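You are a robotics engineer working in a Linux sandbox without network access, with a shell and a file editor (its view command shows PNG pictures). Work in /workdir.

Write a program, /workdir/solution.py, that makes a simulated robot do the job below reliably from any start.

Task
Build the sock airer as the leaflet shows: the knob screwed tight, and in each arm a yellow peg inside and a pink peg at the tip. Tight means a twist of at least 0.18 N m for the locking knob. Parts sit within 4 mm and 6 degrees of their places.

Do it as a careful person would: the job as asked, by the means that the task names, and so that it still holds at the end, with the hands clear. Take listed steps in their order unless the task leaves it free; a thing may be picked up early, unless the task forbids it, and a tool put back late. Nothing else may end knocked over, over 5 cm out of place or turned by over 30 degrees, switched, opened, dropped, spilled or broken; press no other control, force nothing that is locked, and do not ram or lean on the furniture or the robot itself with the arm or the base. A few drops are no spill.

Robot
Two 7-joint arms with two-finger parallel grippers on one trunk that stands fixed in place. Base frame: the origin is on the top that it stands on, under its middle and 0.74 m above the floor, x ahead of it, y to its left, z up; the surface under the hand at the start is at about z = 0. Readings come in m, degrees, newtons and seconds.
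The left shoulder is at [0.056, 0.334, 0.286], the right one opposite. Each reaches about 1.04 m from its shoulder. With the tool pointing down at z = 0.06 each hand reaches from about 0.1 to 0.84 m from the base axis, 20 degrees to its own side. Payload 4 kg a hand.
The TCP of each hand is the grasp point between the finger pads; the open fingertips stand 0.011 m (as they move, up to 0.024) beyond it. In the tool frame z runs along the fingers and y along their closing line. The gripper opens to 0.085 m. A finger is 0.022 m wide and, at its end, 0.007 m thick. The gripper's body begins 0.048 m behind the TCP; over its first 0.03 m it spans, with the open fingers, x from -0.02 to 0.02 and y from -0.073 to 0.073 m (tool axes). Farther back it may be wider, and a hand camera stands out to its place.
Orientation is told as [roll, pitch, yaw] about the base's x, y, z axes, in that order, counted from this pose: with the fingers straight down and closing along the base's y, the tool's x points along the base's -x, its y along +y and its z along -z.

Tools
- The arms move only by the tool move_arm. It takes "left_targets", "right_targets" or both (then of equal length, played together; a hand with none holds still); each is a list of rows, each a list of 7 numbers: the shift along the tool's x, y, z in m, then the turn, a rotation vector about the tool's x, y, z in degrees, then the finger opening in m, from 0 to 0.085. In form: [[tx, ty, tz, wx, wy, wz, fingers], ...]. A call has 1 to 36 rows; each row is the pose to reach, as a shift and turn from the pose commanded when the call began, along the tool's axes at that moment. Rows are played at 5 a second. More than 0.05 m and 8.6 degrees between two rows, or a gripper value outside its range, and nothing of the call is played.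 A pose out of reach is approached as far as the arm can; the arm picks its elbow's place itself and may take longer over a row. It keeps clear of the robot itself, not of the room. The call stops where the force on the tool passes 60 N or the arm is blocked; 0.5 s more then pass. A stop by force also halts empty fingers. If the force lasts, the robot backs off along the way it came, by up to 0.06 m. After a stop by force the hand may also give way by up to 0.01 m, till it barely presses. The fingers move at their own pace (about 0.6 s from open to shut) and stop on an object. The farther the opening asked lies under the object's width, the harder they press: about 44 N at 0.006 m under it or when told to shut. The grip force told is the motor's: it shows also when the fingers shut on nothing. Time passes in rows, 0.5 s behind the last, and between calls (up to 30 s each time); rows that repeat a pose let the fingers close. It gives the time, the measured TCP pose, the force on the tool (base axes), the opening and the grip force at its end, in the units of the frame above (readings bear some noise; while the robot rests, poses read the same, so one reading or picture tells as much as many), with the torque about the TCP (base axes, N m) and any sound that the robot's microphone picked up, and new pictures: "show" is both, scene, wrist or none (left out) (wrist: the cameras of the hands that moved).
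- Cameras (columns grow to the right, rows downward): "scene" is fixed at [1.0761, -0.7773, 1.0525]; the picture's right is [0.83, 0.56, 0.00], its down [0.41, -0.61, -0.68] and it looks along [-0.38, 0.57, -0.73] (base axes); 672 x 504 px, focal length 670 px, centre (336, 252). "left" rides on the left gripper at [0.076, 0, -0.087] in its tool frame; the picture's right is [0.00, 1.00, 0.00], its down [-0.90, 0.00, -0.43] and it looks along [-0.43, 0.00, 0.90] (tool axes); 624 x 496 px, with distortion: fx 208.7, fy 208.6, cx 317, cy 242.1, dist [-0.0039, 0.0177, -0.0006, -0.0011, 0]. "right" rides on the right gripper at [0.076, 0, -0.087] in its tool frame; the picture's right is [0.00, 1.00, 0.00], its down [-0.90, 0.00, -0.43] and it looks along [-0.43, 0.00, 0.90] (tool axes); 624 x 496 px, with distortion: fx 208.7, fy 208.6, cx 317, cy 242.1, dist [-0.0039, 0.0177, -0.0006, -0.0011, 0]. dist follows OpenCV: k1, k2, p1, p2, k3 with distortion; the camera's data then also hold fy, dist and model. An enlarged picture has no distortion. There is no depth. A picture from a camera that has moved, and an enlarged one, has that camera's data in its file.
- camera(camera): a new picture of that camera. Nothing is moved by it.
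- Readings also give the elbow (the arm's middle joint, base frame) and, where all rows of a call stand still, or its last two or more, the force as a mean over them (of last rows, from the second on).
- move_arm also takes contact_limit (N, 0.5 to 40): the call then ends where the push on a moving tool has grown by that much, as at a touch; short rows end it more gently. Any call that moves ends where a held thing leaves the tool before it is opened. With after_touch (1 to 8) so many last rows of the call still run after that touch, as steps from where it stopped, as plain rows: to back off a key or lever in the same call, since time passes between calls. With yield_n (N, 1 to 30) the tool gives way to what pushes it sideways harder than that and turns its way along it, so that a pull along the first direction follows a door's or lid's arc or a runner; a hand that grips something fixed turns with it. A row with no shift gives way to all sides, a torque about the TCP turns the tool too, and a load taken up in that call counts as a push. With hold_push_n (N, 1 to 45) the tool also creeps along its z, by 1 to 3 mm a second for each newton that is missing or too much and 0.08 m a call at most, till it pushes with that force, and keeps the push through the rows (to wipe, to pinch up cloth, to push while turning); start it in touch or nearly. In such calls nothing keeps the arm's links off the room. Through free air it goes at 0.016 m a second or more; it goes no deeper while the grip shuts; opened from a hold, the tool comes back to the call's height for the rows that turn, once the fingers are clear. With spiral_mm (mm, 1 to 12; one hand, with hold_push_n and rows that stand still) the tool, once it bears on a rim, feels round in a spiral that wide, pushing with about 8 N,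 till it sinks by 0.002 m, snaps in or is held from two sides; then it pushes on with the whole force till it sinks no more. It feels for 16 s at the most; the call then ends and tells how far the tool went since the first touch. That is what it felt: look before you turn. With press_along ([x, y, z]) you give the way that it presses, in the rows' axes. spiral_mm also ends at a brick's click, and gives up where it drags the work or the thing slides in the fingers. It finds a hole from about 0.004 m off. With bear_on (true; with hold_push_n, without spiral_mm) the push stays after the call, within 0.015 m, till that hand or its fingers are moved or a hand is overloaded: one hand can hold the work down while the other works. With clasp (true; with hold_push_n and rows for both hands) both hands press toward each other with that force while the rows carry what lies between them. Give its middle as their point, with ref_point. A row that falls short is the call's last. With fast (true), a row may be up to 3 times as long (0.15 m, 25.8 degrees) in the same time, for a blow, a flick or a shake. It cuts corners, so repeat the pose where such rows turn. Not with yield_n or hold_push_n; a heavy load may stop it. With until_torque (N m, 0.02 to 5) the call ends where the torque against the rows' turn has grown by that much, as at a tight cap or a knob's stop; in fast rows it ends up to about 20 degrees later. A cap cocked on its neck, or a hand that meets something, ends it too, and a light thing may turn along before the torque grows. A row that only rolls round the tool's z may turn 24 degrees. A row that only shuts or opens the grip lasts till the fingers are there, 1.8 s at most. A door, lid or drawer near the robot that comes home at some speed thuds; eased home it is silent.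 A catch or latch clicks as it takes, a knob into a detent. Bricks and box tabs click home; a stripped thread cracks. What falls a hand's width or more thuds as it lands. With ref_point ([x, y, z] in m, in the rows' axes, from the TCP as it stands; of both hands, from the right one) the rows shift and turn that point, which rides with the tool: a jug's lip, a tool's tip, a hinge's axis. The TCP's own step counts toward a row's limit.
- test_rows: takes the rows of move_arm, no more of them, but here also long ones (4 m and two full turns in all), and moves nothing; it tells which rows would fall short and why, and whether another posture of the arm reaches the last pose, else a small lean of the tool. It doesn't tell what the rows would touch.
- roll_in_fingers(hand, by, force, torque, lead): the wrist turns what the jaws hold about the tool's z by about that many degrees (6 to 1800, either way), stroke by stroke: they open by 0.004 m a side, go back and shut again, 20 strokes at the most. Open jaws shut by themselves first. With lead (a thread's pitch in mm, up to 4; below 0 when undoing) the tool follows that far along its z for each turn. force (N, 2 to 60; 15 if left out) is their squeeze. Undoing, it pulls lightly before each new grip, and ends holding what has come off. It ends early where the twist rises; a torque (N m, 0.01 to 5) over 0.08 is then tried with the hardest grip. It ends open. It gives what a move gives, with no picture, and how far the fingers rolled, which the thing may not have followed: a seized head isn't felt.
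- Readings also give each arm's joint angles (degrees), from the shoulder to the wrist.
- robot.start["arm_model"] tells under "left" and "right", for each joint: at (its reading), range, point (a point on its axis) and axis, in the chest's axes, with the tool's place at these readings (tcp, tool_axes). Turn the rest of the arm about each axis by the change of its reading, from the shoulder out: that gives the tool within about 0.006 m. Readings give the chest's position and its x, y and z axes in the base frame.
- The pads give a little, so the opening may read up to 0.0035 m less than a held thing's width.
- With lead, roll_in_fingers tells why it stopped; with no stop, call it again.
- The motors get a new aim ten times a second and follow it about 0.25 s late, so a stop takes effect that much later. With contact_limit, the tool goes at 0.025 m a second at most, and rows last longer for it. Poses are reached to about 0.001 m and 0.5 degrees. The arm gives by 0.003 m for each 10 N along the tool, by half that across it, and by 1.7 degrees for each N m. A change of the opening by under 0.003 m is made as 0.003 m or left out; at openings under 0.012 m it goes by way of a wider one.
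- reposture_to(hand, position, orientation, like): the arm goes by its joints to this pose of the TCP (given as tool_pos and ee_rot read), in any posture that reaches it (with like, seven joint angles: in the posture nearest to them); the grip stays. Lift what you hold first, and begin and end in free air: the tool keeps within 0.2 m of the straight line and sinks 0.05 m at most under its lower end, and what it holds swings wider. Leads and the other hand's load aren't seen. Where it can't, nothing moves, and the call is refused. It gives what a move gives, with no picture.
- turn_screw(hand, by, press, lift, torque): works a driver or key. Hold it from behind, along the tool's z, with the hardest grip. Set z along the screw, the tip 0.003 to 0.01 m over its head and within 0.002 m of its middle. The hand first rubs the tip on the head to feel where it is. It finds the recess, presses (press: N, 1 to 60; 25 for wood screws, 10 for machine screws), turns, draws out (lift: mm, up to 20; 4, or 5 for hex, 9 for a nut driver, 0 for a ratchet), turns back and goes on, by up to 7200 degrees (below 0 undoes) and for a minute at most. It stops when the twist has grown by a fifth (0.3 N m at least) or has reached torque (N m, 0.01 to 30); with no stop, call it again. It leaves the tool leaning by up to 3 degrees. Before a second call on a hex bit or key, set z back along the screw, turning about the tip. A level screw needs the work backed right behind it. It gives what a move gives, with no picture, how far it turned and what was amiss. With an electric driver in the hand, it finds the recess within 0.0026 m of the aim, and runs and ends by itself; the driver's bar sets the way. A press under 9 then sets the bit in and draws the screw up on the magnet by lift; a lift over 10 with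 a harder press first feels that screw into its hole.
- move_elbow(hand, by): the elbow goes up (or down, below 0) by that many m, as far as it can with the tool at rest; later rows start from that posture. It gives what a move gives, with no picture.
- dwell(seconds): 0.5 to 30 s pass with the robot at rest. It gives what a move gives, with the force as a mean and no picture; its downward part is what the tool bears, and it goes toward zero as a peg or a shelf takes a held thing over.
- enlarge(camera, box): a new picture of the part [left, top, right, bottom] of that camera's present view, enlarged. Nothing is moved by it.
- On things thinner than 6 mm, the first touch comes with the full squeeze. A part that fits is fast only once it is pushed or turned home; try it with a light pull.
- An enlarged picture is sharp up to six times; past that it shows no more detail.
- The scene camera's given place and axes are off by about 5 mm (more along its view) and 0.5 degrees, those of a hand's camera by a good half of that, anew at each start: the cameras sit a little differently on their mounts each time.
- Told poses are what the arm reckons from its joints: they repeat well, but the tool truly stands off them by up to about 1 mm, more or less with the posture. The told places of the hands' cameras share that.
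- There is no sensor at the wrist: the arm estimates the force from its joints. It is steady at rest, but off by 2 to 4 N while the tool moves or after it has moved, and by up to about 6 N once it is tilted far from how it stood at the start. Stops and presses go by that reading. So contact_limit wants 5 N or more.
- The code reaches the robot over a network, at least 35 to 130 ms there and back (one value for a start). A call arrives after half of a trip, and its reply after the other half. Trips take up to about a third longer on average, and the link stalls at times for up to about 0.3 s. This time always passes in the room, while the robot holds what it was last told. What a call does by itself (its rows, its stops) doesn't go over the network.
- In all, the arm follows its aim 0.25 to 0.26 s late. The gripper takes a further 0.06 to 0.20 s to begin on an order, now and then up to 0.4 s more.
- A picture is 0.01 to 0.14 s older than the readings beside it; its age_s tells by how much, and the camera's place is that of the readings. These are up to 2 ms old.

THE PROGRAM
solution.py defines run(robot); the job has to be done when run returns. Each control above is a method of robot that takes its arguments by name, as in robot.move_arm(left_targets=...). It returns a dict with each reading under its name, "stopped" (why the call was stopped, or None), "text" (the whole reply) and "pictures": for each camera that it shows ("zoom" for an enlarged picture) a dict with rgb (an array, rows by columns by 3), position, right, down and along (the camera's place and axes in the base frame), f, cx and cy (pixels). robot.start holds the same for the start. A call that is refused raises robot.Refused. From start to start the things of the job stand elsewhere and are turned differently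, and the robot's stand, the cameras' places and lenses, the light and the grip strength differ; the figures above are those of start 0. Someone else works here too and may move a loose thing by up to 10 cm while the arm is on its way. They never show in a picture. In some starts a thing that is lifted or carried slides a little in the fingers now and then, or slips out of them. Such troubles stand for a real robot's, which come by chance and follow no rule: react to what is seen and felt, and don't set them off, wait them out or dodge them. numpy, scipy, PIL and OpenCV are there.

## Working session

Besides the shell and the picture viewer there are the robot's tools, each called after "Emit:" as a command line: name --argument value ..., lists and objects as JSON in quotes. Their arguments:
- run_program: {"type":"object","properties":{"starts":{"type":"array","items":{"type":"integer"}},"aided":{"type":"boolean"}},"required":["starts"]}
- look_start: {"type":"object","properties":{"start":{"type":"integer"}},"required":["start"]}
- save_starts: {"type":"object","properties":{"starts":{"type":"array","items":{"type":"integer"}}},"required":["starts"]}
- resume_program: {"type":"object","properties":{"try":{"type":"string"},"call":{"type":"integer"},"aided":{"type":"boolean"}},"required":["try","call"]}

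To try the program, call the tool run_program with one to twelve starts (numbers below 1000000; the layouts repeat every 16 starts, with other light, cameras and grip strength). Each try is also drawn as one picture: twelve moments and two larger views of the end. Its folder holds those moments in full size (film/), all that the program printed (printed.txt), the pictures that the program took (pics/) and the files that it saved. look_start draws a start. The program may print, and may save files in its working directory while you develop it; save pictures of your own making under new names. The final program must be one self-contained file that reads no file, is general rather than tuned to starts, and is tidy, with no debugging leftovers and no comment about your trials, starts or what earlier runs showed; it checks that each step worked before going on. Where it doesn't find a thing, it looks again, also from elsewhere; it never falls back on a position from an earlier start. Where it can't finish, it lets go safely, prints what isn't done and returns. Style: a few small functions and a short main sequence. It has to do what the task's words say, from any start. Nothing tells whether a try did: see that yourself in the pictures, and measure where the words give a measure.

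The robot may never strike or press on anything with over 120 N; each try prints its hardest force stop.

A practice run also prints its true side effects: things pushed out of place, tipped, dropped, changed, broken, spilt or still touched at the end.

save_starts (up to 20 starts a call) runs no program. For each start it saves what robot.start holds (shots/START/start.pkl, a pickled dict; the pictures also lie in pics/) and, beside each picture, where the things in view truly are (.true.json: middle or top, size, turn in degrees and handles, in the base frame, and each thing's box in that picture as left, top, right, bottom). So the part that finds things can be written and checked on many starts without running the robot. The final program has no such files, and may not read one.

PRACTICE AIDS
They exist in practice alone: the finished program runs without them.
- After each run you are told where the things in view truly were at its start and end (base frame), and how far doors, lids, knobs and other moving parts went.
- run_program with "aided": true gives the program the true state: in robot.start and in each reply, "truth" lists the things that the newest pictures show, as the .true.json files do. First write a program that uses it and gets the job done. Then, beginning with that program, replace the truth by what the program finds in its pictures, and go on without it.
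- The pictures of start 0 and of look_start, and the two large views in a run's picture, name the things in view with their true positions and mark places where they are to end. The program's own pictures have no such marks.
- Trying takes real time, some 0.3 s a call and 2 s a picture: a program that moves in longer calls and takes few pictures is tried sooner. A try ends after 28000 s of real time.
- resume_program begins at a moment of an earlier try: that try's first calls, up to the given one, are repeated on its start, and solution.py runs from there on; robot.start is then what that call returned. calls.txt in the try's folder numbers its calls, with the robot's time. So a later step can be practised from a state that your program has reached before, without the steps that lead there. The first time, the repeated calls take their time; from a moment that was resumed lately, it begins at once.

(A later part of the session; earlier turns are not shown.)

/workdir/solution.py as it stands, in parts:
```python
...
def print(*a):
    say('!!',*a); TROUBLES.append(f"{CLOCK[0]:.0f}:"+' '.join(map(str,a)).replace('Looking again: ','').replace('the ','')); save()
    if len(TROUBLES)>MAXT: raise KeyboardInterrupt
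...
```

```bash
cd /workdir && for s in 134 136 137 138; do echo == $s; grep -E "STATE|TWIST|>> straighten|>> screw|<< screw|!!|>> follow" runs/028_start$s/trace.txt | sed -E "s/\/ *[0-9]+ / /; s/\('arm', ([0-9.]+)\)/\1/g; s/\.0\b//g; s/[(),']//g; s/ +/ /g" | cut -c1-150 | grep -v ">> screw"; done
```

```text
== 134
 353.9 STATE review model [ 0.4 0.2 0.1 -0.2 -0.1 -0.1 0.2] stand 46.8 truth [stand 47 hub 47 47 47 47 47 47]
 353.9 TWIST 7
 387.4 STATE review model [ 5.7 -0.3 -0.4 -0.2 0.2 0.5 0.2] stand 46.8 truth [stand 47 hub 52 52 52 52 52 52]
 387.4 >> straighten hub
 415.5 STATE review model [-0.1 -0.2 -0.2 -0.1 0.1 0.4 0.2] stand 46.8 truth [stand 47 hub 47 47 47 47 47 47]
 637 << screw True
 651.3 STATE review model [-0.2 -0.2 0. 0. -0. 0. -0.1] stand 46.8 truth [stand 47 hub 46 46 46 46 46 46]
 651.3 TWIST -7
 671.4 STATE review model [-3.5 -0.1 0.1 0.1 -3.9 0. -0. ] stand 46.8 truth [stand 43 hub 43 43 43 43 43 39]
 671.4 >> straighten hub
 691.2 >> straighten arm
 730.5 << screw True
 732.9 STATE review model [-3.1 -0. 3.7 -0.1 3.8 0. -0. ] stand 46.8 truth [stand 44 hub 43 43 43 43 43 47]
 732.9 >> straighten hub
 749.2 >> straighten arm
 771.5 >> straighten arm
 810 << screw True
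 812.3 STATE review model [-1.6 -1.7 2.2 1.7 1.9 -1.9 -1.8] stand 46.8 truth [stand 43 hub 43 43 43 47 43 47]
1048.3 STATE review model [-1.3 -1.2 1.9 1.6 0.2 -0.2 -1.3] stand 46.8 truth [stand 44 hub 43 44 45 47 44 46]
1295.2 STATE review model [-2. -1.5 2.2 1. -0.7 0.6 -0.6] stand 46.8 truth [stand 43 hub 43 43 45 46 44 44]
1295.2 TWIST -7
1316 STATE review model [-3.3 -1.6 2. 0.8 -6.8 0.6 -0.6] stand 46.8 truth [stand 42 hub 42 42 44 45 43 37]
1316 >> straighten hub
1337.4 >> straighten arm
1375 << screw True
1377.6 STATE review model [-0.4 -2.4 3.7 0.4 0.8 -0.4 -1.6] stand 46.8 truth [stand 44 hub 43 44 46 47 45 47]
1377.6 >> straighten arm
1416.3 << screw True
1430.6 STATE review model [-2.8 -2.3 1.1 0.1 1.4 -0.1 -1.4] stand 46.8 truth [stand 42 hub 42 42 44 45 43 45]
1430.6 >> straighten hub
1463.7 << screw True
1466.7 STATE review model [-5.7 -2.8 0.7 2. 1.1 -0.7 -1.8] stand 46.8 truth [stand 38 hub 38 38 40 43 39 42]
1466.7 >> straighten hub
1489.8 >> straighten arm
1531.8 << screw True
1534 STATE review model [-3.3 0.5 0.1 0. -0. -2. -3.6] stand 46.8 truth [stand 39 hub 39 44 41 43 40 43]
1534 >> straighten hub
1557.3 >> straighten arm
1597.4 << screw True
1599.9 STATE review model [-7.1 -0.1 -1.1 -0.1 0.3 0.1 0.6] stand 46.8 truth [stand 35 hub 35 40 40 40 40 40]
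1607.8 !! The airer is built.
== 136
 391.6 !! Looking again: the fingers did not get the part.
 454.9 !! Looking again: the part slipped out of the fingers.
 554.3 STATE review model [-0. 0.1 0. -0.6 -0.3 -0. 0.1] stand 58.6 truth [stand 59 hub 58 58 58 58 58 58]
 554.3 TWIST 7
 589.8 STATE review model [ 5.8 -0.1 -0.2 -0.3 0.1 0.6 0.2] stand 58.6 truth [stand 59 hub 4 4 4 4 4 4]
 589.8 >> straighten hub
 614.9 STATE review model [-1.2 -0.2 -0.2 -0.2 0.2 0.7 0.3] stand 58.6 truth [stand 59 hub 57 57 57 57 57 57]
 832.1 << screw True
 835.6 STATE review model [-1.7 -0. -0.1 -0.2 0.1 0. 0.2] stand 58.6 truth [stand 58 hub 57 57 57 57 57 57]
 835.6 TWIST -7
 856.3 STATE review model [-3.7 -0. 0.1 -0.3 -5.5 0.3 0. ] stand 58.6 truth [stand 56 hub 55 50 55 55 55 55]
 856.3 >> straighten hub
 880.9 >> straighten arm
 919.2 << screw True
 921.7 STATE review model [-2.6 -0.1 4.3 -0.2 3.6 0.1 -0.2] stand 58.6 truth [stand 57 hub 56 0 56 56 56 56]
 921.7 >> straighten hub
 937.7 >> straighten arm
 960.4 >> straighten arm
 998.5 << screw True
1000.9 STATE review model [ 0.2 -1.3 1. 1.3 2.1 -1. -1.1] stand 58.6 truth [stand 59 hub 58 1 58 58 0 58]
1234.2 STATE review model [ 0.8 -1.7 1. 1.9 1.6 -1.4 -1. ] stand 58.6 truth [stand 59 hub 58 1 58 58 1 58]
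1324.8 !! Looking again: the part slipped out of the fingers.
1548.3 STATE review model [ 1.6 -1.6 0.9 1.5 1.5 -0.9 -1.6] stand 58.6 truth [stand 0 hub 58 2 59 59 2 59]
1548.3 TWIST -7
1583.5 STATE review model [-1.8 -0.1 1.3 2.2 -1.9 -0.1 0.1] stand 58.6 truth [stand 57 hub 56 55 57 57 59 56]
1589.1 !! The airer is built.
== 137
 362.2 STATE review model [ 0.2 -0.1 0.1 0. 0.5 -0. -0.5] stand 59 truth [stand 59 hub 59 59 59 59 59 59]
 362.2 TWIST 7
 382.8 STATE review model [ 4. 0.1 0.3 0.2 -0.2 -0.1 -0.3] stand 59 truth [stand 59 hub 3 3 3 3 3 3]
 382.8 >> straighten hub
 397.3 STATE review model [ 0.1 -0.1 0. 0.1 0.6 -0. -0.5] stand 59 truth [stand 59 hub 59 59 59 59 59 59]
 622.7 << screw True
 634.4 STATE review model [ 4.7 -0.2 0.3 0. 0.1 -0. -0. ] stand 59 truth [stand 3 hub 4 4 4 4 4 4]
 636.7 STATE review model [ 4.7 -0.1 0.3 -0.6 0.2 0. -0. ] stand 59 truth [stand 3 hub 4 4 4 4 4 4]
 636.7 >> straighten hub
 674.9 << screw True
 684.9 STATE review model [ 4.7 -0.1 -4.5 0.1 0.2 0. -0. ] stand 59 truth [stand 3 hub 4 4 59 4 4 4]
 684.9 >> straighten hub
 705.5 >> straighten arm
 744.3 << screw True
 746.5 STATE review model [ 3.9 -0. -4.3 -4.6 0.1 0.1 0. ] stand 59 truth [stand 3 hub 3 3 59 3 58 3]
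 746.5 >> straighten hub
 761.8 >> straighten arm
 775.6 >> straighten arm
 813.1 << screw True
 822.8 STATE review model [ 1.5 2.1 -2.1 -3. -2.3 2.3 2.3] stand 59 truth [stand 3 hub 3 3 58 3 58 58]
 822.8 >> straighten arm
 867.9 << screw True
 870.3 STATE review model [ 3. 1.6 -2.6 -1.6 -2.6 1.8 1.8] stand 59 truth [stand 3 hub 4 4 59 4 0 59]
 870.3 >> straighten hub
 885.4 >> straighten arm
 899.9 >> straighten arm
 933.5 << screw True
 935.9 STATE review model [ 0.8 3.1 -1.4 -0.2 -1.6 0.2 3.1] stand 59 truth [stand 3 hub 3 0 58 3 0 58]
 935.9 >> straighten arm
 950.1 >> straighten arm
 988.5 << screw True
 998.2 STATE review model [ 0.8 0.4 -1.3 -0.2 -1.3 0.2 0.5] stand 59 truth [stand 3 hub 3 0 58 0 0 58]
1283.8 STATE review model [ 0.3 -0. -0.5 -0.1 0. 0.1 0.9] stand 59 truth [stand 3 hub 3 59 59 59 0 59]
1561.6 STATE review model [-0.5 -0.6 -0.2 0.2 0.2 -0.2 0.7] stand 59 truth [stand 2 hub 2 58 58 58 59 59]
1561.6 TWIST -7
1583 STATE review model [-4.2 -0.7 0.2 0.2 -3.2 -0.2 0.4] stand 59 truth [stand 58 hub 58 55 54 54 55 52]
1583 >> straighten hub
1597.9 >> straighten arm
1630.7 << screw True
1636.9 STATE review model [-3.8 -1.1 4.5 -0.1 3.6 -0.5 0.1] stand 59 truth [stand 58 hub 58 55 0 54 55 59]
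1636.9 >> straighten hub
1660.1 >> straighten arm
1679.5 >> straighten arm
1712.2 << screw True
1718.4 STATE review model [-1.3 -3.1 2.3 2. 1.9 -2.4 -1.9] stand 59 truth [stand 58 hub 58 55 0 55 0 0]
1718.4 >> straighten arm
1766.1 << screw True
1768.3 STATE review model [-0.8 -0.7 1.9 1.3 0.7 -3.1 -2.3] stand 59 truth [stand 58 hub 58 55 0 58 0 0]
1768.3 >> straighten arm
1809.3 << screw True
1819.8 STATE review model [-0.4 -1.1 1.5 1.8 1.1 -1.2 -2.9] stand 59 truth [stand 58 hub 58 58 0 58 0 59]
1819.8 >> straighten arm
1869.2 << screw True
1871.7 STATE review model [-0.1 -1.5 1.2 0.8 -0.1 -1.3 0.1] stand 59 truth [stand 59 hub 59 58 0 58 1 0]
1877.3 !! The airer is built.
== 138
 202.6 !! Looking again: the part slipped out of the fingers.
 496.1 STATE review model [-0.7 0. -0.3 -0. -0.1 0.5 0.1] stand 20.6 truth [stand 21 hub 20 20 20 20 20 20]
 496.1 TWIST 7
 530.7 STATE review model [ 4.5 0.1 -0.5 -0. -0. 0.4 0. ] stand 20.6 truth [stand 21 hub 25 25 25 25 25 25]
 530.7 >> straighten hub
 561.2 STATE review model [ 0.2 0. -0.3 -0. -0. 0.6 0.1] stand 20.6 truth [stand 21 hub 21 21 21 21 21 21]
 782.8 << screw True
 796.6 STATE review model [-6.8 -0. 0.1 0. -0.1 0.1 -0.1] stand 20.6 truth [stand 20 hub 14 14 14 14 14 14]
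 798.4 STATE review model [-6.8 -0.3 0.2 0. -0. 0.1 -0.1] stand 20.6 truth [stand 20 hub 14 14 14 14 14 14]
 798.4 >> straighten hub
 839.2 << screw True
 849.7 STATE review model [-3.3 -0. 4.5 0. -0.2 0. -1.1] stand 20.6 truth [stand 17 hub 17 22 16 17 17 17]
 849.7 >> straighten hub
 866.1 >> straighten arm
 910.1 << screw True
 922.5 STATE review model [-2.4 -0. 3. 3.8 -0.3 0. -1.1] stand 20.6 truth [stand 18 hub 18 21 17 18 22 18]
 922.5 >> straighten arm
 943.8 >> straighten arm
 986 << screw True
 988.8 STATE review model [-2.4 0.1 1. -0.1 -0.2 0.1 -1. ] stand 20.6 truth [stand 18 hub 18 19 17 18 18 18]
1241.1 STATE review model [-2.5 -0.1 0.9 0.1 0.2 -0.1 -1.9] stand 20.6 truth [stand 18 hub 18 19 16 18 18 18]
1241.1 >> straighten hub
1284.1 << screw True
1294.9 STATE review model [-2.4 0.1 0.9 -0.1 2.6 -0.4 -2.1] stand 20.6 truth [stand 18 hub 18 19 16 21 18 18]
1294.9 >> straighten arm
1337.9 << screw True
1347.6 STATE review model [-3.8 -0. 0.9 0. 0. -0.1 -2. ] stand 20.6 truth [stand 17 hub 17 18 15 17 17 17]
1347.6 >> straighten hub
1383.5 << screw True
1386.4 STATE review model [-5.8 0. 0.7 -0.1 -0. 3.7 -2.6] stand 20.6 truth [stand 14 hub 15 16 13 15 15 15]
1386.4 >> straighten arm
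1402.2 >> straighten arm
1435.9 << screw True
1445.5 STATE review model [-16. 0.3 0.7 -0.3 -0.3 -0.2 0.2] stand 20.6 truth [stand 4 hub 4 5 5 4 4 4]
1445.5 !! Looking again: no hand gets at the arm.
1466.4 !! Looking again: no hand gets at the arm.
1494.7 !! Looking again: no hand gets at the arm.
1518.7 !! Looking again: no hand gets at the arm.
1543.5 !! Looking again: no hand gets at the arm.
1571.6 !! Looking again: no hand gets at the arm.
1596.4 !! Looking again: no hand gets at the arm.
1622 !! Looking again: no hand gets at the arm.
```

```bash
cd /workdir && for s in 138 137 134; do echo == $s; grep -E "roll_in" runs/028_start$s/trace.txt | head -6 | sed -E "s/\/ *[0-9]+ / /; s/ +/ /g; s/roll_in_fingers screw<//" | cut -c1-420; done; for r in 026_start101 026_start110 026_start111 026_start117 025_start96 025_start98; do grep -E "roll_in" runs/$r/trace.txt | tail -1 | sed -E "s/\/ *[0-9]+ / /; s/ +/ /g; s/roll_in_fingers screw<//" | cut -c1-420; done
```

```text
== 138
 658.6 c421 l leave_in_seat p=[505.6 -84.4 180.1] F=[1.3 1.2 0.7] op=50.8 [ 24. 54. -47. 59. 37. 80. 167.] 
 718.3 c422 l leave_in_seat p=[505.4 -83.7 178.1] F=[ 0.1 0.5 -0.3] op=50.8 [ 24. 53. -45. 59. 34. 79. 158.] 
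 782.8 c423 l leave_in_seat p=[505.9 -84.4 177.5] F=[1.1 1.4 0.3] op=50.5 [ 41. 47. -2. 59. 0. 74. -17.] the twist at the wrist rose to the torque asked for
 839.2 c455 l drive_home p=[505.3 -83.1 173.1] F=[ 1.2 2.6 -0.4] op=51.3 [ 41. 47. -5. 60. 4. 73. -111.] the twist at the wrist rose to the torque asked for
 910.1 c496 l drive_home p=[504.7 -82.5 173.8] F=[0.6 1.4 0.5] op=51.3 [ 41. 47. -4. 60. 3. 73. -88.] the twist at the wrist rose to the torque asked for
 986.0 c540 r drive_home p=[504.9 -82.1 173.5] F=[ 0.2 -2.4 -1.7] op=50.0 [ 26. 34. -5. 85. 3. 61. -92.] the twist at the wrist rose to the torque asked for
== 137
 498.4 c346 r leave_in_seat p=[449.6 60.3 178.4] F=[-0.7 1.2 -0.2] op=50.0 [ 67. 43. 42. 76. -29. 72. -176.] 
 557.7 c347 r leave_in_seat p=[449. 60.1 176.3] F=[0.6 0. 0. ] op=48.8 [ 64. 41. 36. 77. -25. 69. -168.] 
 622.7 c348 r leave_in_seat p=[449.9 59.3 175.1] F=[-0.9 0.6 -1.2] op=48.8 [ 44. 39. -2. 75. 1. 66. -42.] the twist at the wrist rose to the torque asked for
 674.9 c377 r drive_home p=[448.9 60.3 172.6] F=[1. 0.6 0.4] op=50.0 [ 37. 40. -15. 75. 10. 66. -86.] the twist at the wrist rose to the torque asked for
 744.3 c420 l drive_home p=[449.1 60.5 174.3] F=[ 1.9 -0.9 -0.2] op=50.0 [ 31. 30. -6. 93. 3. 58. -93.] the twist at the wrist rose to the torque asked for
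 813.1 c472 r drive_home p=[448.8 59.6 173.7] F=[0.3 0.4 0.8] op=50.0 [ 43. 39. -3. 76. 2. 65. -113.] the twist at the wrist rose to the torque asked for
== 134
 511.3 c350 l leave_in_seat p=[488.3 -53.4 178.5] F=[ 0.3 -1.1 0.4] op=50.8 [ 19. 51. -52. 68. 39. 77. 166.] 
 570.2 c351 l leave_in_seat p=[488.2 -52.9 176.8] F=[ 1.6 -1. -1. ] op=50.8 [ 19. 52. -51. 67. 38. 77. 167.] 
 637.0 c352 l leave_in_seat p=[488.2 -53.6 174.8] F=[-0.2 -1.8 0.1] op=50.8 [ 30. 45. -22. 68. 15. 71. 56.] the twist at the wrist rose to the torque asked for
 730.5 c417 r drive_home p=[485.8 -49.6 173.6] F=[ 1.2 -1. -0.4] op=50.0 [ 30. 34. -5. 85. 3. 61. -67.] the twist at the wrist rose to the torque asked for
 810.0 c472 r drive_home p=[484.9 -49.3 174.1] F=[-0.3 -0.8 0. ] op=50.0 [ 23. 35. -18. 85. 11. 62. -58.] the twist at the wrist rose to the torque asked for
1375.0 c981 r drive_home p=[485.2 -45.9 173.5] F=[-0.2 -1.2 -0.1] op=48.9 [ 26. 35. -12. 84. 8. 62. -56.] the twist at the wrist rose to the torque asked for
 594.3 c313 l leave_in_seat p=[ 473.9 -140.3 175.7] F=[-0.1 0.2 0.7] op=49.9 [ 44. 50. -13. 53. 11. 77. 32.] the twist at the wrist rose to the torque asked for
 729.6 c412 r leave_in_seat p=[478. 37.8 171.3] F=[ 1.3 -0.1 4.3] op=48.8 [ 46. 40. 9. 74. -6. 67. -76.] the twist at the wrist rose to the torque asked for
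 589.4 c306 l leave_in_seat p=[456.9 -44.3 173.7] F=[-0.4 -0.2 -0.5] op=50.4 [ 32. 40. -21. 76. 16. 66. 44.] the twist at the wrist rose to the torque asked for
 572.3 c305 l leave_in_seat p=[ 473.2 -140.1 174.5] F=[-1.7 -1.1 -1.3] op=50.1 [ 43. 51. -15. 54. 13. 77. 43.] the twist at the wrist rose to the torque asked for
 669.6 c386 l leave_in_seat p=[565.6 -18.9 174.2] F=[-2.2 -0.4 1.8] op=50.4 [ 26. 50. -19. 57. 14. 76. 60.] the twist at the wrist rose to the torque asked for
 577.0 c319 r drive_home p=[ 580.8 -102.3 172. ] F=[0.1 1.1 0.1] op=50.0 [ 23. 41. -2. 71. 1. 67. -22.] the twist at the wrist rose to the torque asked for
```

```bash
cd /workdir && sed -n 419,425p runs/028_start138/calls.txt; cat > exp/knob_base.py <<'E'
import numpy as np
def state(robot,label):
    r=robot.camera(camera='scene'); tr=r['truth']; th=tr if isinstance(tr,list) else tr['things']
    print(label,[(t['name'][6:9],t['yaw']%60) for t in th if t['name'].startswith('airer')],[t for t in th if 'knob' in t['name']])
def roll(robot,side='left',**k):
    r=robot.roll_in_fingers(hand=side,**k)
    print(k,'t',r['time'],'z',r[side+'_tool_pos'][2],'j7',r[side+'_joint angles'][6],'M',r[side+'_moment'],'|',r['stopped'],[l for l in r['text'].split('\n') if l.split(':')[0] not in r and 'truth' not in l and 'stopped' not in l][:3],{x:r[x] for x in r if 'roll' in x})
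    return r
E
cat exp/knob_base.py > solution.py; cat >> solution.py <<'E'
def run(robot):
    state(robot,'before')
    roll(robot,by=1800,lead=1.25,force=15); state(robot,'rise')
    for tq in (0.15,0.22,0.28,0.33,0.38):
        roll(robot,by=200,lead=1.25,force=15,torque=tq); state(robot,tq)
    for n in range(2):
        roll(robot,by=-120,lead=-1.25,force=40); state(robot,'loose')
        roll(robot,by=400,lead=1.25,force=15,torque=0.3); state(robot,'again')
E
```

```text
419 593.9 s move_arm
420 594.1 s enlarge
421 658.6 s roll_in_fingers
422 718.3 s roll_in_fingers
423 782.8 s roll_in_fingers
424 783.7 s move_arm
425 784.8 s move_arm
```

Emit:
resume_program --try "028_start138" --call 422 --aided true

```text
start 138: the program ran to its end; ended at 941 s after 21 calls; force stops 0; side effects: none; picture: runs/029_start138/film.png
truly, at the start (base frame, m): airer stand middle [0.506, -0.084, 0.077], turned 21.0 degrees; airer hub middle [0.445, 0.195, 0.017], turned 90.0 degrees; airer arm middle [0.639, -0.352, 0.023], turned 99.0 degrees; yellow sock peg middle [0.615, 0.179, 0.029], turned 90.0 degrees; pink sock peg middle [0.615, 0.223, 0.029], turned 90.0 degrees; airer arm middle [0.594, -0.359, 0.023], turned 99.0 degrees; yellow sock peg middle [0.615, 0.267, 0.029], turned 90.0 degrees; pink sock peg middle [0.615, 0.311, 0.029], turned 90.0 degrees; airer arm middle [0.52, -0.299, 0.02], turned -171.0 degrees; yellow sock peg middle [0.57, 0.223, 0.029], turned 90.0 degrees; pink sock peg middle [0.567, 0.088, 0.024], turned 124.0 degrees; airer arm middle [0.503, -0.374, 0.023], turned 99.0 degrees; yellow sock peg middle [0.57, 0.311, 0.029], turned 90.0 degrees; pink sock peg middle [0.57, 0.267, 0.029], turned 90.0 degrees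; airer arm middle [0.457, -0.382, 0.023], turned 99.0 degrees; yellow sock peg middle [0.525, 0.179, 0.029], turned 90.0 degrees
truly, at the end (base frame, m): airer stand middle [0.506, -0.084, 0.077], turned 21.0 degrees; airer hub middle [0.506, -0.084, 0.118], turned 20.0 degrees; airer arm middle [0.518, -0.011, 0.126], turned 80.0 degrees; yellow sock peg middle [0.615, 0.179, 0.029], turned 90.0 degrees; pink sock peg middle [0.615, 0.223, 0.029], turned 90.0 degrees; airer arm middle [0.563, -0.131, 0.126], turned -40.0 degrees; yellow sock peg middle [0.615, 0.267, 0.029], turned 90.0 degrees; pink sock peg middle [0.615, 0.311, 0.029], turned 90.0 degrees; airer arm middle [0.437, -0.109, 0.125], turned -161.0 degrees; yellow sock peg middle [0.57, 0.223, 0.029], turned 90.0 degrees; pink sock peg middle [0.567, 0.088, 0.024], turned 124.0 degrees; airer arm middle [0.449, -0.037, 0.125], turned 140.0 degrees; yellow sock peg middle [0.57, 0.311, 0.029], turned 90.0 degrees; pink sock peg middle [0.57, 0.267, 0.029], turned 90.0 degrees; airer arm middle [0.575, -0.058, 0.126], turned 20.0 degrees; yellow sock peg middle [0.525, 0.179, 0.029], turned 90.0 degrees
6 M [-0.23, 0.03, -0.23] | the twist at the wrist rose to the torque asked for [] {'fingers rolled': 0.0}
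0.15 [('sta', 21.0), ('hub', 21.0), ('arm', 21.0), ('arm', 21.0), ('arm', 21.0), ('arm', 21.0), ('arm', 21.0)] []
{'by': 200, 'lead': 1.25, 'force': 15, 'torque': 0.22} t 825.9 z 0.1769 j7 -53.9 M [-0.26, 0.07, 0.0] | the twist at the wrist rose to the torque asked for [] {'fingers rolled': 0.0}
0.22 [('sta', 21.0), ('hub', 21.0), ('arm', 21.0), ('arm', 21.0), ('arm', 21.0), ('arm', 21.0), ('arm', 21.0)] []
{'by': 200, 'lead': 1.25, 'force': 15, 'torque': 0.28} t 837.8 z 0.1769 j7 -53.6 M [-0.38, -0.21, -0.02] | the twist at the wrist rose to the torque asked for [] {'fingers rolled': 1.0}
0.28 [('sta', 21.0), ('hub', 21.0), ('arm', 21.0), ('arm', 21.0), ('arm', 21.0), ('arm', 21.0), ('arm', 21.0)] []
{'by': 200, 'lead': 1.25, 'force': 15, 'torque': 0.33} t 849.6 z 0.1768 j7 -53.2 M [-0.32, 0.11, -0.17] | the twist at the wrist rose to the torque asked for [] {'fingers rolled': 1.0}
0.33 [('sta', 21.0), ('hub', 21.0), ('arm', 21.0), ('arm', 20.0), ('arm', 20.0), ('arm', 21.0), ('arm', 21.0)] []
{'by': 200, 'lead': 1.25, 'force': 15, 'torque': 0.38} t 863.3 z 0.1765 j7 -29.4 M [-0.3, -0.08, -0.02] | the twist at the wrist rose to the torque asked for [] {'fingers rolled': 22.0}
0.38 [('sta', 21.0), ('hub', 20.0), ('arm', 21.0), ('arm', 20.0), ('arm', 20.0), ('arm', 20.0), ('arm', 20.0)] []
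{'by': -120, 'lead': -1.25, 'force': 40} t 882.0 z 0.1767 j7 -137.4 M [-0.28, 0.1, 0.02] | None [] {'fingers rolled': -120.0}
loose [('sta', 21.0), ('hub', 21.0), ('arm', 20.0), ('arm', 20.0), ('arm', 19.0), ('arm', 20.0), ('arm', 20.0)] []
{'by': 400, 'lead': 1.25, 'force': 15, 'torque': 0.3} t 898.2 z 0.1766 j7 -95.2 M [-0.37, -0.05, 0.07] | the twist at the wrist rose to the torque asked for [] {'fingers rolled': 97.0}
again [('sta', 21.0), ('hub', 20.0), ('arm', 20.0), ('arm', 20.0), ('arm', 19.0), ('arm', 20.0), ('arm', 20.0)] []
{'by': -120, 'lead': -1.25, 'force': 40} t 924.4 z 0.1767 j7 -149.0 M [-0.17, -0.18, 0.02] | None [] {'fingers rolled': -120.0}
loose [('sta', 21.0), ('hub', 21.0), ('arm', 20.0), ('arm', 21.0), ('arm', 19.0), ('arm', 21.0), ('arm', 21.0)] []
{'by': 400, 'lead': 1.25, 'force': 15, 'torque': 0.3} t 940.8 z 0.1768 j7 -95.5 M [-0.27, 0.22, -0.09] | the twist at the wrist rose to the torque asked for [] {'fingers rolled': 97.0}
again [('sta', 21.0), ('hub', 20.0), ('arm', 20.0), ('arm', 20.0), ('arm', 19.0), ('arm', 20.0), ('arm', 20.0)] []
```

```bash
cd /workdir; cp tmp/solution_027.py solution.py; head -6 runs/029_start138/printed.txt | cut -c1-330
```

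```text
before [('sta', 21.0), ('hub', 21.0), ('arm', 21.0), ('arm', 21.0), ('arm', 21.0), ('arm', 21.0), ('arm', 21.0)] []
{'by': 1800, 'lead': 1.25, 'force': 15} t 802.3 z 0.177 j7 -53.2 M [-0.42, -0.03, 0.15] | it turns too hard, or the strokes slip, at about 0.55 N m [] {'fingers rolled': 484.0}
rise [('sta', 21.0), ('hub', 21.0), ('arm', 21.0), ('arm', 21.0), ('arm', 21.0), ('arm', 21.0), ('arm', 21.0)] []
{'by': 200, 'lead': 1.25, 'force': 15, 'torque': 0.15} t 814.1 z 0.177 j7 -53.6 M [-0.23, 0.03, -0.23] | the twist at the wrist rose to the torque asked for [] {'fingers rolled': 0.0}
0.15 [('sta', 21.0), ('hub', 21.0), ('arm', 21.0), ('arm', 21.0), ('arm', 21.0), ('arm', 21.0), ('arm', 21.0)] []
{'by': 200, 'lead': 1.25, 'force': 15, 'torque': 0.22} t 825.9 z 0.1769 j7 -53.9 M [-0.26, 0.07, 0.0] | the twist at the wrist rose to the torque asked for [] {'fingers rolled': 0.0}
```

```bash
cd /workdir && ls && diff -r src tmp/src_027; wc -l src/* solution.py; cmp solution.py tmp/solution_027.py
```

```text
__pycache__
build.py
dev.py
exp
mkstate.py
mont.py
pics
runs
shots
showlog.py
sl.py
solution.py
src
start0
sub.py
tmp
tr.sh
diff -r src/45_parts.py tmp/src_027/45_parts.py
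94,98d93
<     @property
<     def swing(self):
<         """By how many degrees its part stands turned in the seat."""
<         return yaw_of(inverse(self.T @ self.offset(self.part.T).spin) @ self.part.T)
< 
diff -r src/70_room.py tmp/src_027/70_room.py
2a3
> CROOKED = 2.5
39c40
<         return [seat.part for seat in self.seats_for(*kinds) if seat.part]
---
>         return [seat.part for seat in self.seats if seat.kind in kinds and seat.part]
57,59d57
<     def seats_for(self, *kinds):
<         return [seat for seat in self.seats if seat.kind in kinds]
< 
61c59
<         return kind.count - sum(seat.home for seat in self.seats_for(kind))
---
>         return kind.count - sum(seat.home for seat in self.seats if seat.kind is kind)
64c62
<         return [seat for seat in self.seats_for(kind) if not seat.part]
---
>         return [seat for seat in self.seats if seat.kind is kind and not seat.part]
314c312
<     """Looks down on the airer, notes how its hub and arms stand and inspects every part that is not plainly there."""
---
>     """Looks down on the airer, notes how its arms stand and inspects every part that is not plainly there."""
328,329c326,333
<     hub, = room.seated(HUBS)
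<     hub.T = hub.T @ upright((0, 0, 0), np.median([seat.swing for seat in room.seats_for(ARMS)]))
---
> 
> 
> def crooked_arms(room):
>     """The arms' seats in which the arm has swung from the way that the others show, each with the pose that it should have."""
>     seats = [seat for seat in room.seats if seat.kind is ARMS]
>     angles = np.array([yaw_of(inverse(seat.T) @ seat.part.T) for seat in seats])
>     return [(seat, seat.part.T @ upright((0, 0, 0), -angle))
>             for seat, angle in zip(seats, angles - np.median(angles)) if abs(angle) > CROOKED]
diff -r src/80_handling.py tmp/src_027/80_handling.py
269,273c269,270
< def straighten(room, seat):
<     """Turns the hub back on its hexagon, or an arm in its socket, by shutting the fingers on an arm where it belongs.
< 
<     A knob that is already on has to be tightened again after that.
<     """
---
> def straighten(room, seat, straight_pose):
>     """Swings an arm back in its socket, by shutting the fingers on it where it belongs."""
275,279c272
<     arm = seat.part if seat.kind is ARMS else room.seated(ARMS)[seat.drives]
<     motion = swung(np.eye(4), seat.part.T[:3, 3], Z, -seat.swing)
<     hand, T = hover_over(room, arm, motion @ arm.T, (72, 0, 0), 50, (0, 180), (0, -20, 20, -40, 40))
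<     for knob_seat in room.seats_for(KNOBS):
<         knob_seat.home = False
---
>     hand, T = hover_over(room, seat.part, straight_pose, (72, 0, 0), 42, (0, 180), (0, -20, 20, -40, 40))
282,283c275
<     let_go(hand, 50)
<     room.move(seat.part, motion @ seat.part.T)
---
>     let_go(hand, 42)
diff -r src/90_main.py tmp/src_027/90_main.py
3,5d2
< CROOKED = 2.5  # degrees
< 
< 
9c6
<     proud = [seat for seat in room.seats_for(kind) if seat.part and not seat.home]
---
>     proud = [seat for seat in room.seats if seat.kind is kind and seat.part and not seat.home]
23c20
<     """Reviews the airer and straightens its hub and arms; tells whether all parts of these kinds were as they should be."""
---
>     """Reviews the airer and straightens its arms; tells whether all parts of these kinds were as they should be."""
25,27c22,24
<     crooked = [seat for seat in room.seats_for(HUBS, ARMS) if abs(seat.swing) > CROOKED and seat.drives < 4]
<     for seat in crooked:
<         straighten(room, seat)
---
>     crooked = [(seat, T) for seat, T in crooked_arms(room) if seat.drives < 4]
>     for seat, T in crooked:
>         straighten(room, seat, T)
53c50
<             if not room.seats_for(kind):
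---
>             if not any(seat.kind is kind for seat in room.seats):
    23 src/00_head.py
   195 src/10_geometry.py
    86 src/15_models.py
   293 src/20_vision.py
    94 src/30_kinematics.py
   255 src/40_hand.py
   103 src/45_parts.py
   195 src/50_search.py
   215 src/60_plan.py
   329 src/70_room.py
   299 src/80_handling.py
    78 src/90_main.py
  2169 solution.py
  4334 total
```

```bash
cd /workdir && cat tmp/src_027/80_handling.py
```

```text
# ---------------------------------------------------------------- handling parts

CLEAR_HEIGHT, MOUTH, LEAD_IN = 0.178, 2.5 * MM, 5.5 * MM
GIVE = 0.7 * MM  # of the robot, for each newton
ARM_HINGE, ARM_STIFFNESS, MOST_SAG = 8 * MM, 0.11, 4.5  # a clamped arm sags about a point: N m a degree, degrees
KNOB_PITCH, KNOB_TORQUE = 1.25, 0.38


def grip(hand, T, width):
    """Closes in on a grip from just behind it and shuts the fingers; backs off if they don't get the part."""
    opening = hand.asked
    hand.trim(back(T, 0.025))
    if not hand.line(T, contact_limit=8) or gap(hand.T, T)[0] < 0.002:
        hand.trim(T)
        hand.fingers(0)
        if abs(hand.opening - width) <= 4:
            return
        hand.fingers(opening)
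    hand.line(back(hand.T, HOVER))
    raise Trouble("the fingers did not get the part")


def let_go(hand, opening):
    hand.held = None
    hand.fingers(opening)
    hand.line(back(hand.T, HOVER))


def pick_up(room, kind):
    """Lifts the part of a kind that is best to get, after a close look; one that needs a better grip goes onto the table."""
    planner = Planner(room, kind)
    plan = planner.pickup(room.lying(kind))
    for looks in range(4):
        if plan is None:
            raise Trouble(f"there is no room to grip the {kind.name}")
        hand, part, T = plan.hand, plan.part, plan.part.T @ plan.grasp.T
        distance, angle = gap(back(T, HOVER), hand.T)
        if looks and distance < 0.015 and angle < 12:
            break
        with room.trying(T):
            room.go(hand, back(T, HOVER), plan.opening, [T, *plan.away])
            if looks < 3:
                measure_loose(room, hand, part)
                plan = planner.pickup([part], stay=hand)
    hand.asked, (*way, away) = min(plan.opening, OPEN), plan.away
    with room.trying(T):
        grip(hand, T, plan.grasp.width)
        hand.take(part)
        if hand.play(through([T, *way]), contact_limit=12):
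            hand.line(T)
            let_go(hand, plan.opening)
            raise Trouble(f"the {kind.name} does not come free")
    hand.line(away)
    if not plan.onward:
        put_down(room, hand)


def pass_over(room, giver, plan):
    """Hands the held part to the other hand, high over the table."""
    part, taker = giver.held, giver.other
    room.go(giver, plan.place @ inverse(giver.hold))
    seen = measure_held(room, giver)
    T = part.T @ plan.grasp.T
    taker.travel(back(T, HOVER), room.things, plan.opening, [T])
    if not measure_held(room, giver, taker) and not seen:
        raise Trouble(f"the {part.kind.name} is not seen well in the fingers")
    distance, angle = gap(part.T @ plan.grasp.T, T)
    if distance > 0.015 or angle > 15:
        raise Trouble(f"the {part.kind.name} has moved in the fingers")
    grip(taker, part.T @ plan.grasp.T, plan.grasp.width)
    taker.take(part)
    let_go(giver, plan.release)


def put_down(room, hand):
    """Lays the held part on a free spot of the table, amid the things that stand there."""
    def resting(lean):
        T = pose(R=DOWN @ turn(Y, lean))
        return shifted(T, -Z * min(part.at(T @ hand.hold).bottom, Body(gripper(hand.opening), T).bottom))

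    def option_at(i):
        space = min(separation(body, others, 0.035) for body in (part.at(poses[i] @ hand.hold), Body(gripper(opening), poses[i])))
        if space > 0.005 and hand.reaches([back(poses[i], HOVER), poses[i]], others):
            return Spot(strains[i] + 400 * (0.035 - space), poses[i])
        return None

    part, others, opening = hand.held, room.obstacles(hand, hand.held), min(hand.opening + 14, OPEN)
    border = ConvexHull(np.vstack([apply(body.T, body.solid.corners)[:, :2] for body in room.fixtures.values()])).equations
    flattest = min(map(resting, (0, -15, 15, -30, 30)), key=lambda T: part.at(T @ hand.hold).middle[2])
    poses = np.array([upright((x, y, 0), yaw) @ flattest for x in np.arange(0.2, 0.8, 0.04) for y in np.arange(-0.5, 0.5, 0.04)
                      for yaw in range(0, 360, 45) if (border @ (x, y, 1)).max() < -0.05]).reshape(-1, 4, 4)
    strains = hand.kinematics.strain(poses)
    spot, room.stale = cheapest(strains, option_at), True
    if spot is None:
        raise Trouble("there is no place to put the part down")
    room.go(hand, back(spot.T, HOVER), onward=[spot.T])
    hand.line(spot.T, 0.004, contact_limit=6)
    let_go(hand, opening)


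def enter(hand, mouth, feel):
    """Lowers the part from just over its seat into the mouth, with feel also by feeling round.

    Gives the force that was read in free air, or None if the part did not go in.
    """
    inside = shifted(mouth, -Z * (MOUTH + LEAD_IN))
    hand.line(shifted(mouth, Z * 0.002), contact_limit=8)
    rest = hand.force
    hand.trim(mouth)
    hand.line(inside, 0.002, contact_limit=7)
    if feel and hand.T[2, 3] > inside[2, 3] + 0.002:
        hand.play([hand.T] * 2, hold_push_n=9, spiral_mm=4, press_along=(-hand.T[2, :3]).tolist())
    return rest if hand.T[2, 3] < inside[2, 3] + 0.002 else None


def push(hand, seat, distance, limit, rest, firm):
    """Pushes down by a distance, if firm till it bears with the limit's force, and eases off; gives how far it got.

    The tool leans along with an arm of the airer that sags under the push.
    """
    start = aim = hand.T
    lever = seat.place[0, 3] - ARM_HINGE if seat.holder.solid is ARM else 0.0
    sunk, sag, force, easing = 0.0, 0.0, 0.0, False
    for _ in range(30):
        ahead = distance + firm * (0.003 + 0.3 * lever) - (start[2, 3] - hand.T[2, 3])
        easing = easing or force > limit or ahead < MM
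        if easing and force < 3:
            break
        sunk += -force * GIVE if easing else np.clip(min((limit + 3 - force) * GIVE, ahead), 0.002, 0.006)
        sag = 0.0 if easing else np.clip(force * lever / ARM_STIFFNESS, sag, min(sag + 2, MOST_SAG))
        last, aim = aim, swung(shifted(start, -Z * sunk), seat.T[:3, 3], seat.T[:3, 1], sag)
        hand.line(hand.T @ inverse(last) @ aim)
        force = hand.force[2] - rest[2]
    return start[2, 3] - hand.T[2, 3]


def withdraw(hand, height):
    """Lifts the tool straight to a height, unless the held part sticks; tells whether it came free."""
    before = hand.T
    if hand.line(shifted(before, Z * (height - before[2, 3])), 0.003, contact_limit=8) and hand.T[2, 3] < height - 0.004:
        hand.trim(before)
        return False
    return True


def screw(hand):
    """Turns the knob down the stud, stroke by stroke; tells whether it got tight."""
    hand.held = None
    for _ in range(4):
        reply = hand.call("roll_in_fingers", hand=hand.side, by=1800, lead=KNOB_PITCH, torque=KNOB_TORQUE, force=15)
        hand.asked = hand.opening
        if "torque asked" in (reply["stopped"] or ""):
            return True
    return False


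def beside_seat(room, hand, seat, home):
    """Tool poses that hold the part clear of the airer and beside its seat, first where the seat is best seen."""
    def hiding(T):
        sight = unit(apply(inverse(T @ CAMERA), points))
        blocked = hidden(points, apply(T, CAMERA[:3, 3]), [Body(gripper(hand.opening), T), hand.held.at(T @ hand.hold)])
        return np.mean(blocked | (sight[:, 2] < 0.68))

    points, others = apply(seat.holder.T, seat.holder.solid.skin), room.obstacles(hand, hand.held)
    points = points[np.linalg.norm(points - seat.T[:3, 3], axis=1) < 0.04]
    final = home @ inverse(hand.hold)
    over = shifted(final, Z * (CLEAR_HEIGHT - hand.held.at(home).bottom))
    poses = np.array([shifted(over, turn(Z, yaw_of(seat.T) + way) @ (reach, 0, 0))
                      for reach in (0.032, 0.07, 0.12) for way in range(0, 360, 45)])
    costs = [hiding(T) + 6 * gap(T, over)[0] for T in poses] + np.minimum(hand.kinematics.strain(poses), 20) / 20
    return (T for T in poses[np.argsort(costs)]
            if hand.tool_room(T, others, 0.006) > 0.005 and hand.reaches([T, over, final], others))


def sight_seat(room, hand, plan, attempt):
    """Holds the part beside its seat and measures both, from one side or else from another."""
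    home = plan.seat.T @ plan.spin
    for T in list(itertools.islice(beside_seat(room, hand, plan.seat, home), attempt, attempt + 8, 2)):
        room.go(hand, T, onward=[home @ inverse(hand.hold)])
        if measure_held(room, hand) and measure_seat(room, hand, plan.seat):
            return
    raise Trouble(f"the {hand.held.kind.name} and its seat are not seen as they should be")


def try_seat(room, hand, plan, yaw, feel):
    """Brings the part over its seat and pushes it in. If that fails, it lifts it off again; tells whether it is in."""
    part, seat, kind = hand.held, plan.seat, hand.held.kind
    T = seat.T @ plan.spin @ upright((0, 0, 0), yaw) @ inverse(hand.hold)
    over = shifted(T, Z * (CLEAR_HEIGHT - part.at(seat.T).bottom))
    hand.line(over)
    rest = enter(hand, shifted(T, Z * (kind.entry + MOUTH)), feel)
    if rest is not None:
        distance = hand.T[2, 3] - T[2, 3] - plan.short
        travel = push(hand, seat, distance, kind.force, rest, firm=not plan.short)
        measure_held(room, hand)
        offset = seat.offset(part.T)
        if travel > min(0.006, distance - 0.003) and offset.aside < 0.006 and offset.above < kind.entry - 0.004 and offset.angle < 15:
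            return True
    return not withdraw(hand, over[2, 3])


def insert(room, hand, planner, plan):
    """Measures the held part against its seat and pushes it in. After a miss it looks again and feels for the way."""
    part = hand.held
    for attempt, yaw in enumerate((0, 0, 6, -6) if part.kind is HUBS else (0, 0, 0)):
        sight_seat(room, hand, plan, attempt)
        plan = planner.delivery_to(hand, part, inverse(hand.hold), hand.opening, plan.seat, plan.spin)
        if plan is None:
            part.mishaps += 1
            return
        with contextlib.suppress(Slipped):
            if not try_seat(room, hand, plan, yaw, feel=attempt > 0):
                continue
        return leave_in_seat(room, hand, plan)
    raise Trouble(f"the {part.kind.name} does not go into its seat")


def leave_in_seat(room, hand, plan):
    """Lets go of a part that is in its seat, a knob that is held squarely only once it is screwed down."""
    part, seat = hand.held, plan.seat
    room.loose.remove(part)
    seat.part = part
    square = hand.opening > 20 and hand.hold[2, 2] < -0.997 and np.linalg.norm(hand.hold[:2, 3]) < 0.0025
    tight = part.kind is KNOBS and square and screw(hand)
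    let_go(hand, max(plan.opening, hand.asked))
    inspect(room, seat, hand)
    seat.home &= tight or part.kind is not KNOBS


def fingertips_at(T, point, opening, R):
    """The tool pose, turned as given, that has its fingertips at a point in mm of a frame."""
    return pose(apply(T, np.array(point) * MM), R) @ pose(-Z * fingertip(opening) * MM)


def hover_over(room, part, frame, point, opening, yaws, leans):
    """Brings the handiest hand over a point of a seated part; gives it, and its pose with the fingertips there."""
    others, heading = room.besides(part), yaw_of(frame)
    poses = np.array([fingertips_at(frame, point, opening, turn(Z, heading + yaw) @ DOWN @ turn(Y, lean))
                      for yaw in yaws for lean in leans])
    costs = np.array([hand.kinematics.strain(poses) + turning_cost(hand.T, poses) for hand in room.hands])
    for h, i in zip(*np.unravel_index(np.argsort(costs, axis=None)[:np.isfinite(costs).sum()], costs.shape)):
        hand, T = room.hands[h], poses[i]
        if clearance(Body(gripper(opening), T), others, ROOMY) > TIGHTEST and hand.reaches([back(T, HOVER), T], room.obstacles(hand, part)):
            room.go(hand, back(T, HOVER), opening, [T])
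            return hand, T
    raise Trouble(f"no hand gets at the {part.kind.name}")


def drive_home(room, seat):
    """Presses a part that stands proud into its seat with the fingertips, or screws the knob down."""
    part, (point, opening) = seat.part, seat.kind.drive
    hand, T = hover_over(room, part, part.T, point, opening, range(0, 360, 30), (0,) if part.kind is KNOBS else (0, -15, 15))
    inspect(room, seat, hand)
    T = fingertips_at(part.T, point, opening, T[:3, :3])
    room.go(hand, back(T, HOVER), opening, [T])
    seat.drives, tight = seat.drives + 1, True
    if part.kind is KNOBS:
        hand.trim(back(T, 0.02))
        hand.line(T, contact_limit=8)
        tight = screw(hand)
    else:
        hand.trim(shifted(T, Z * 0.006))
        push(hand, seat, seat.offset(part.T).above + 0.007, part.kind.force + 4 * min(seat.drives, 3), hand.force, firm=True)
    hand.line(back(T, HOVER))
    inspect(room, seat, hand)
    seat.home &= tight


def straighten(room, seat, straight_pose):
    """Swings an arm back in its socket, by shutting the fingers on it where it belongs."""
    seat.drives += 1
    hand, T = hover_over(room, seat.part, straight_pose, (72, 0, 0), 42, (0, 180), (0, -20, 20, -40, 40))
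    grip(hand, T, 19)
    hand.trim(T)
    let_go(hand, 42)


def deliver(room, hand):
    """Takes the held part on: into a seat, to the other hand if that one can do better, or else back to the table."""
    part = hand.held
    if part.mishaps > 2:
        return put_down(room, hand)
    measure_held(room, hand)
    planner, held = Planner(room, part.kind), (hand, part, inverse(hand.hold), hand.opening)
    delivery = planner.delivery(*held)
    handover = planner.handover(*held) if delivery is None or delivery.cost > 8 else None
    if handover and (delivery is None or handover.cost + 2 < delivery.cost):
        return pass_over(room, hand, handover)
    if delivery is None:
        raise Trouble(f"the {part.kind.name} cannot go in as it is held")
    return insert(room, hand, planner, delivery)
```

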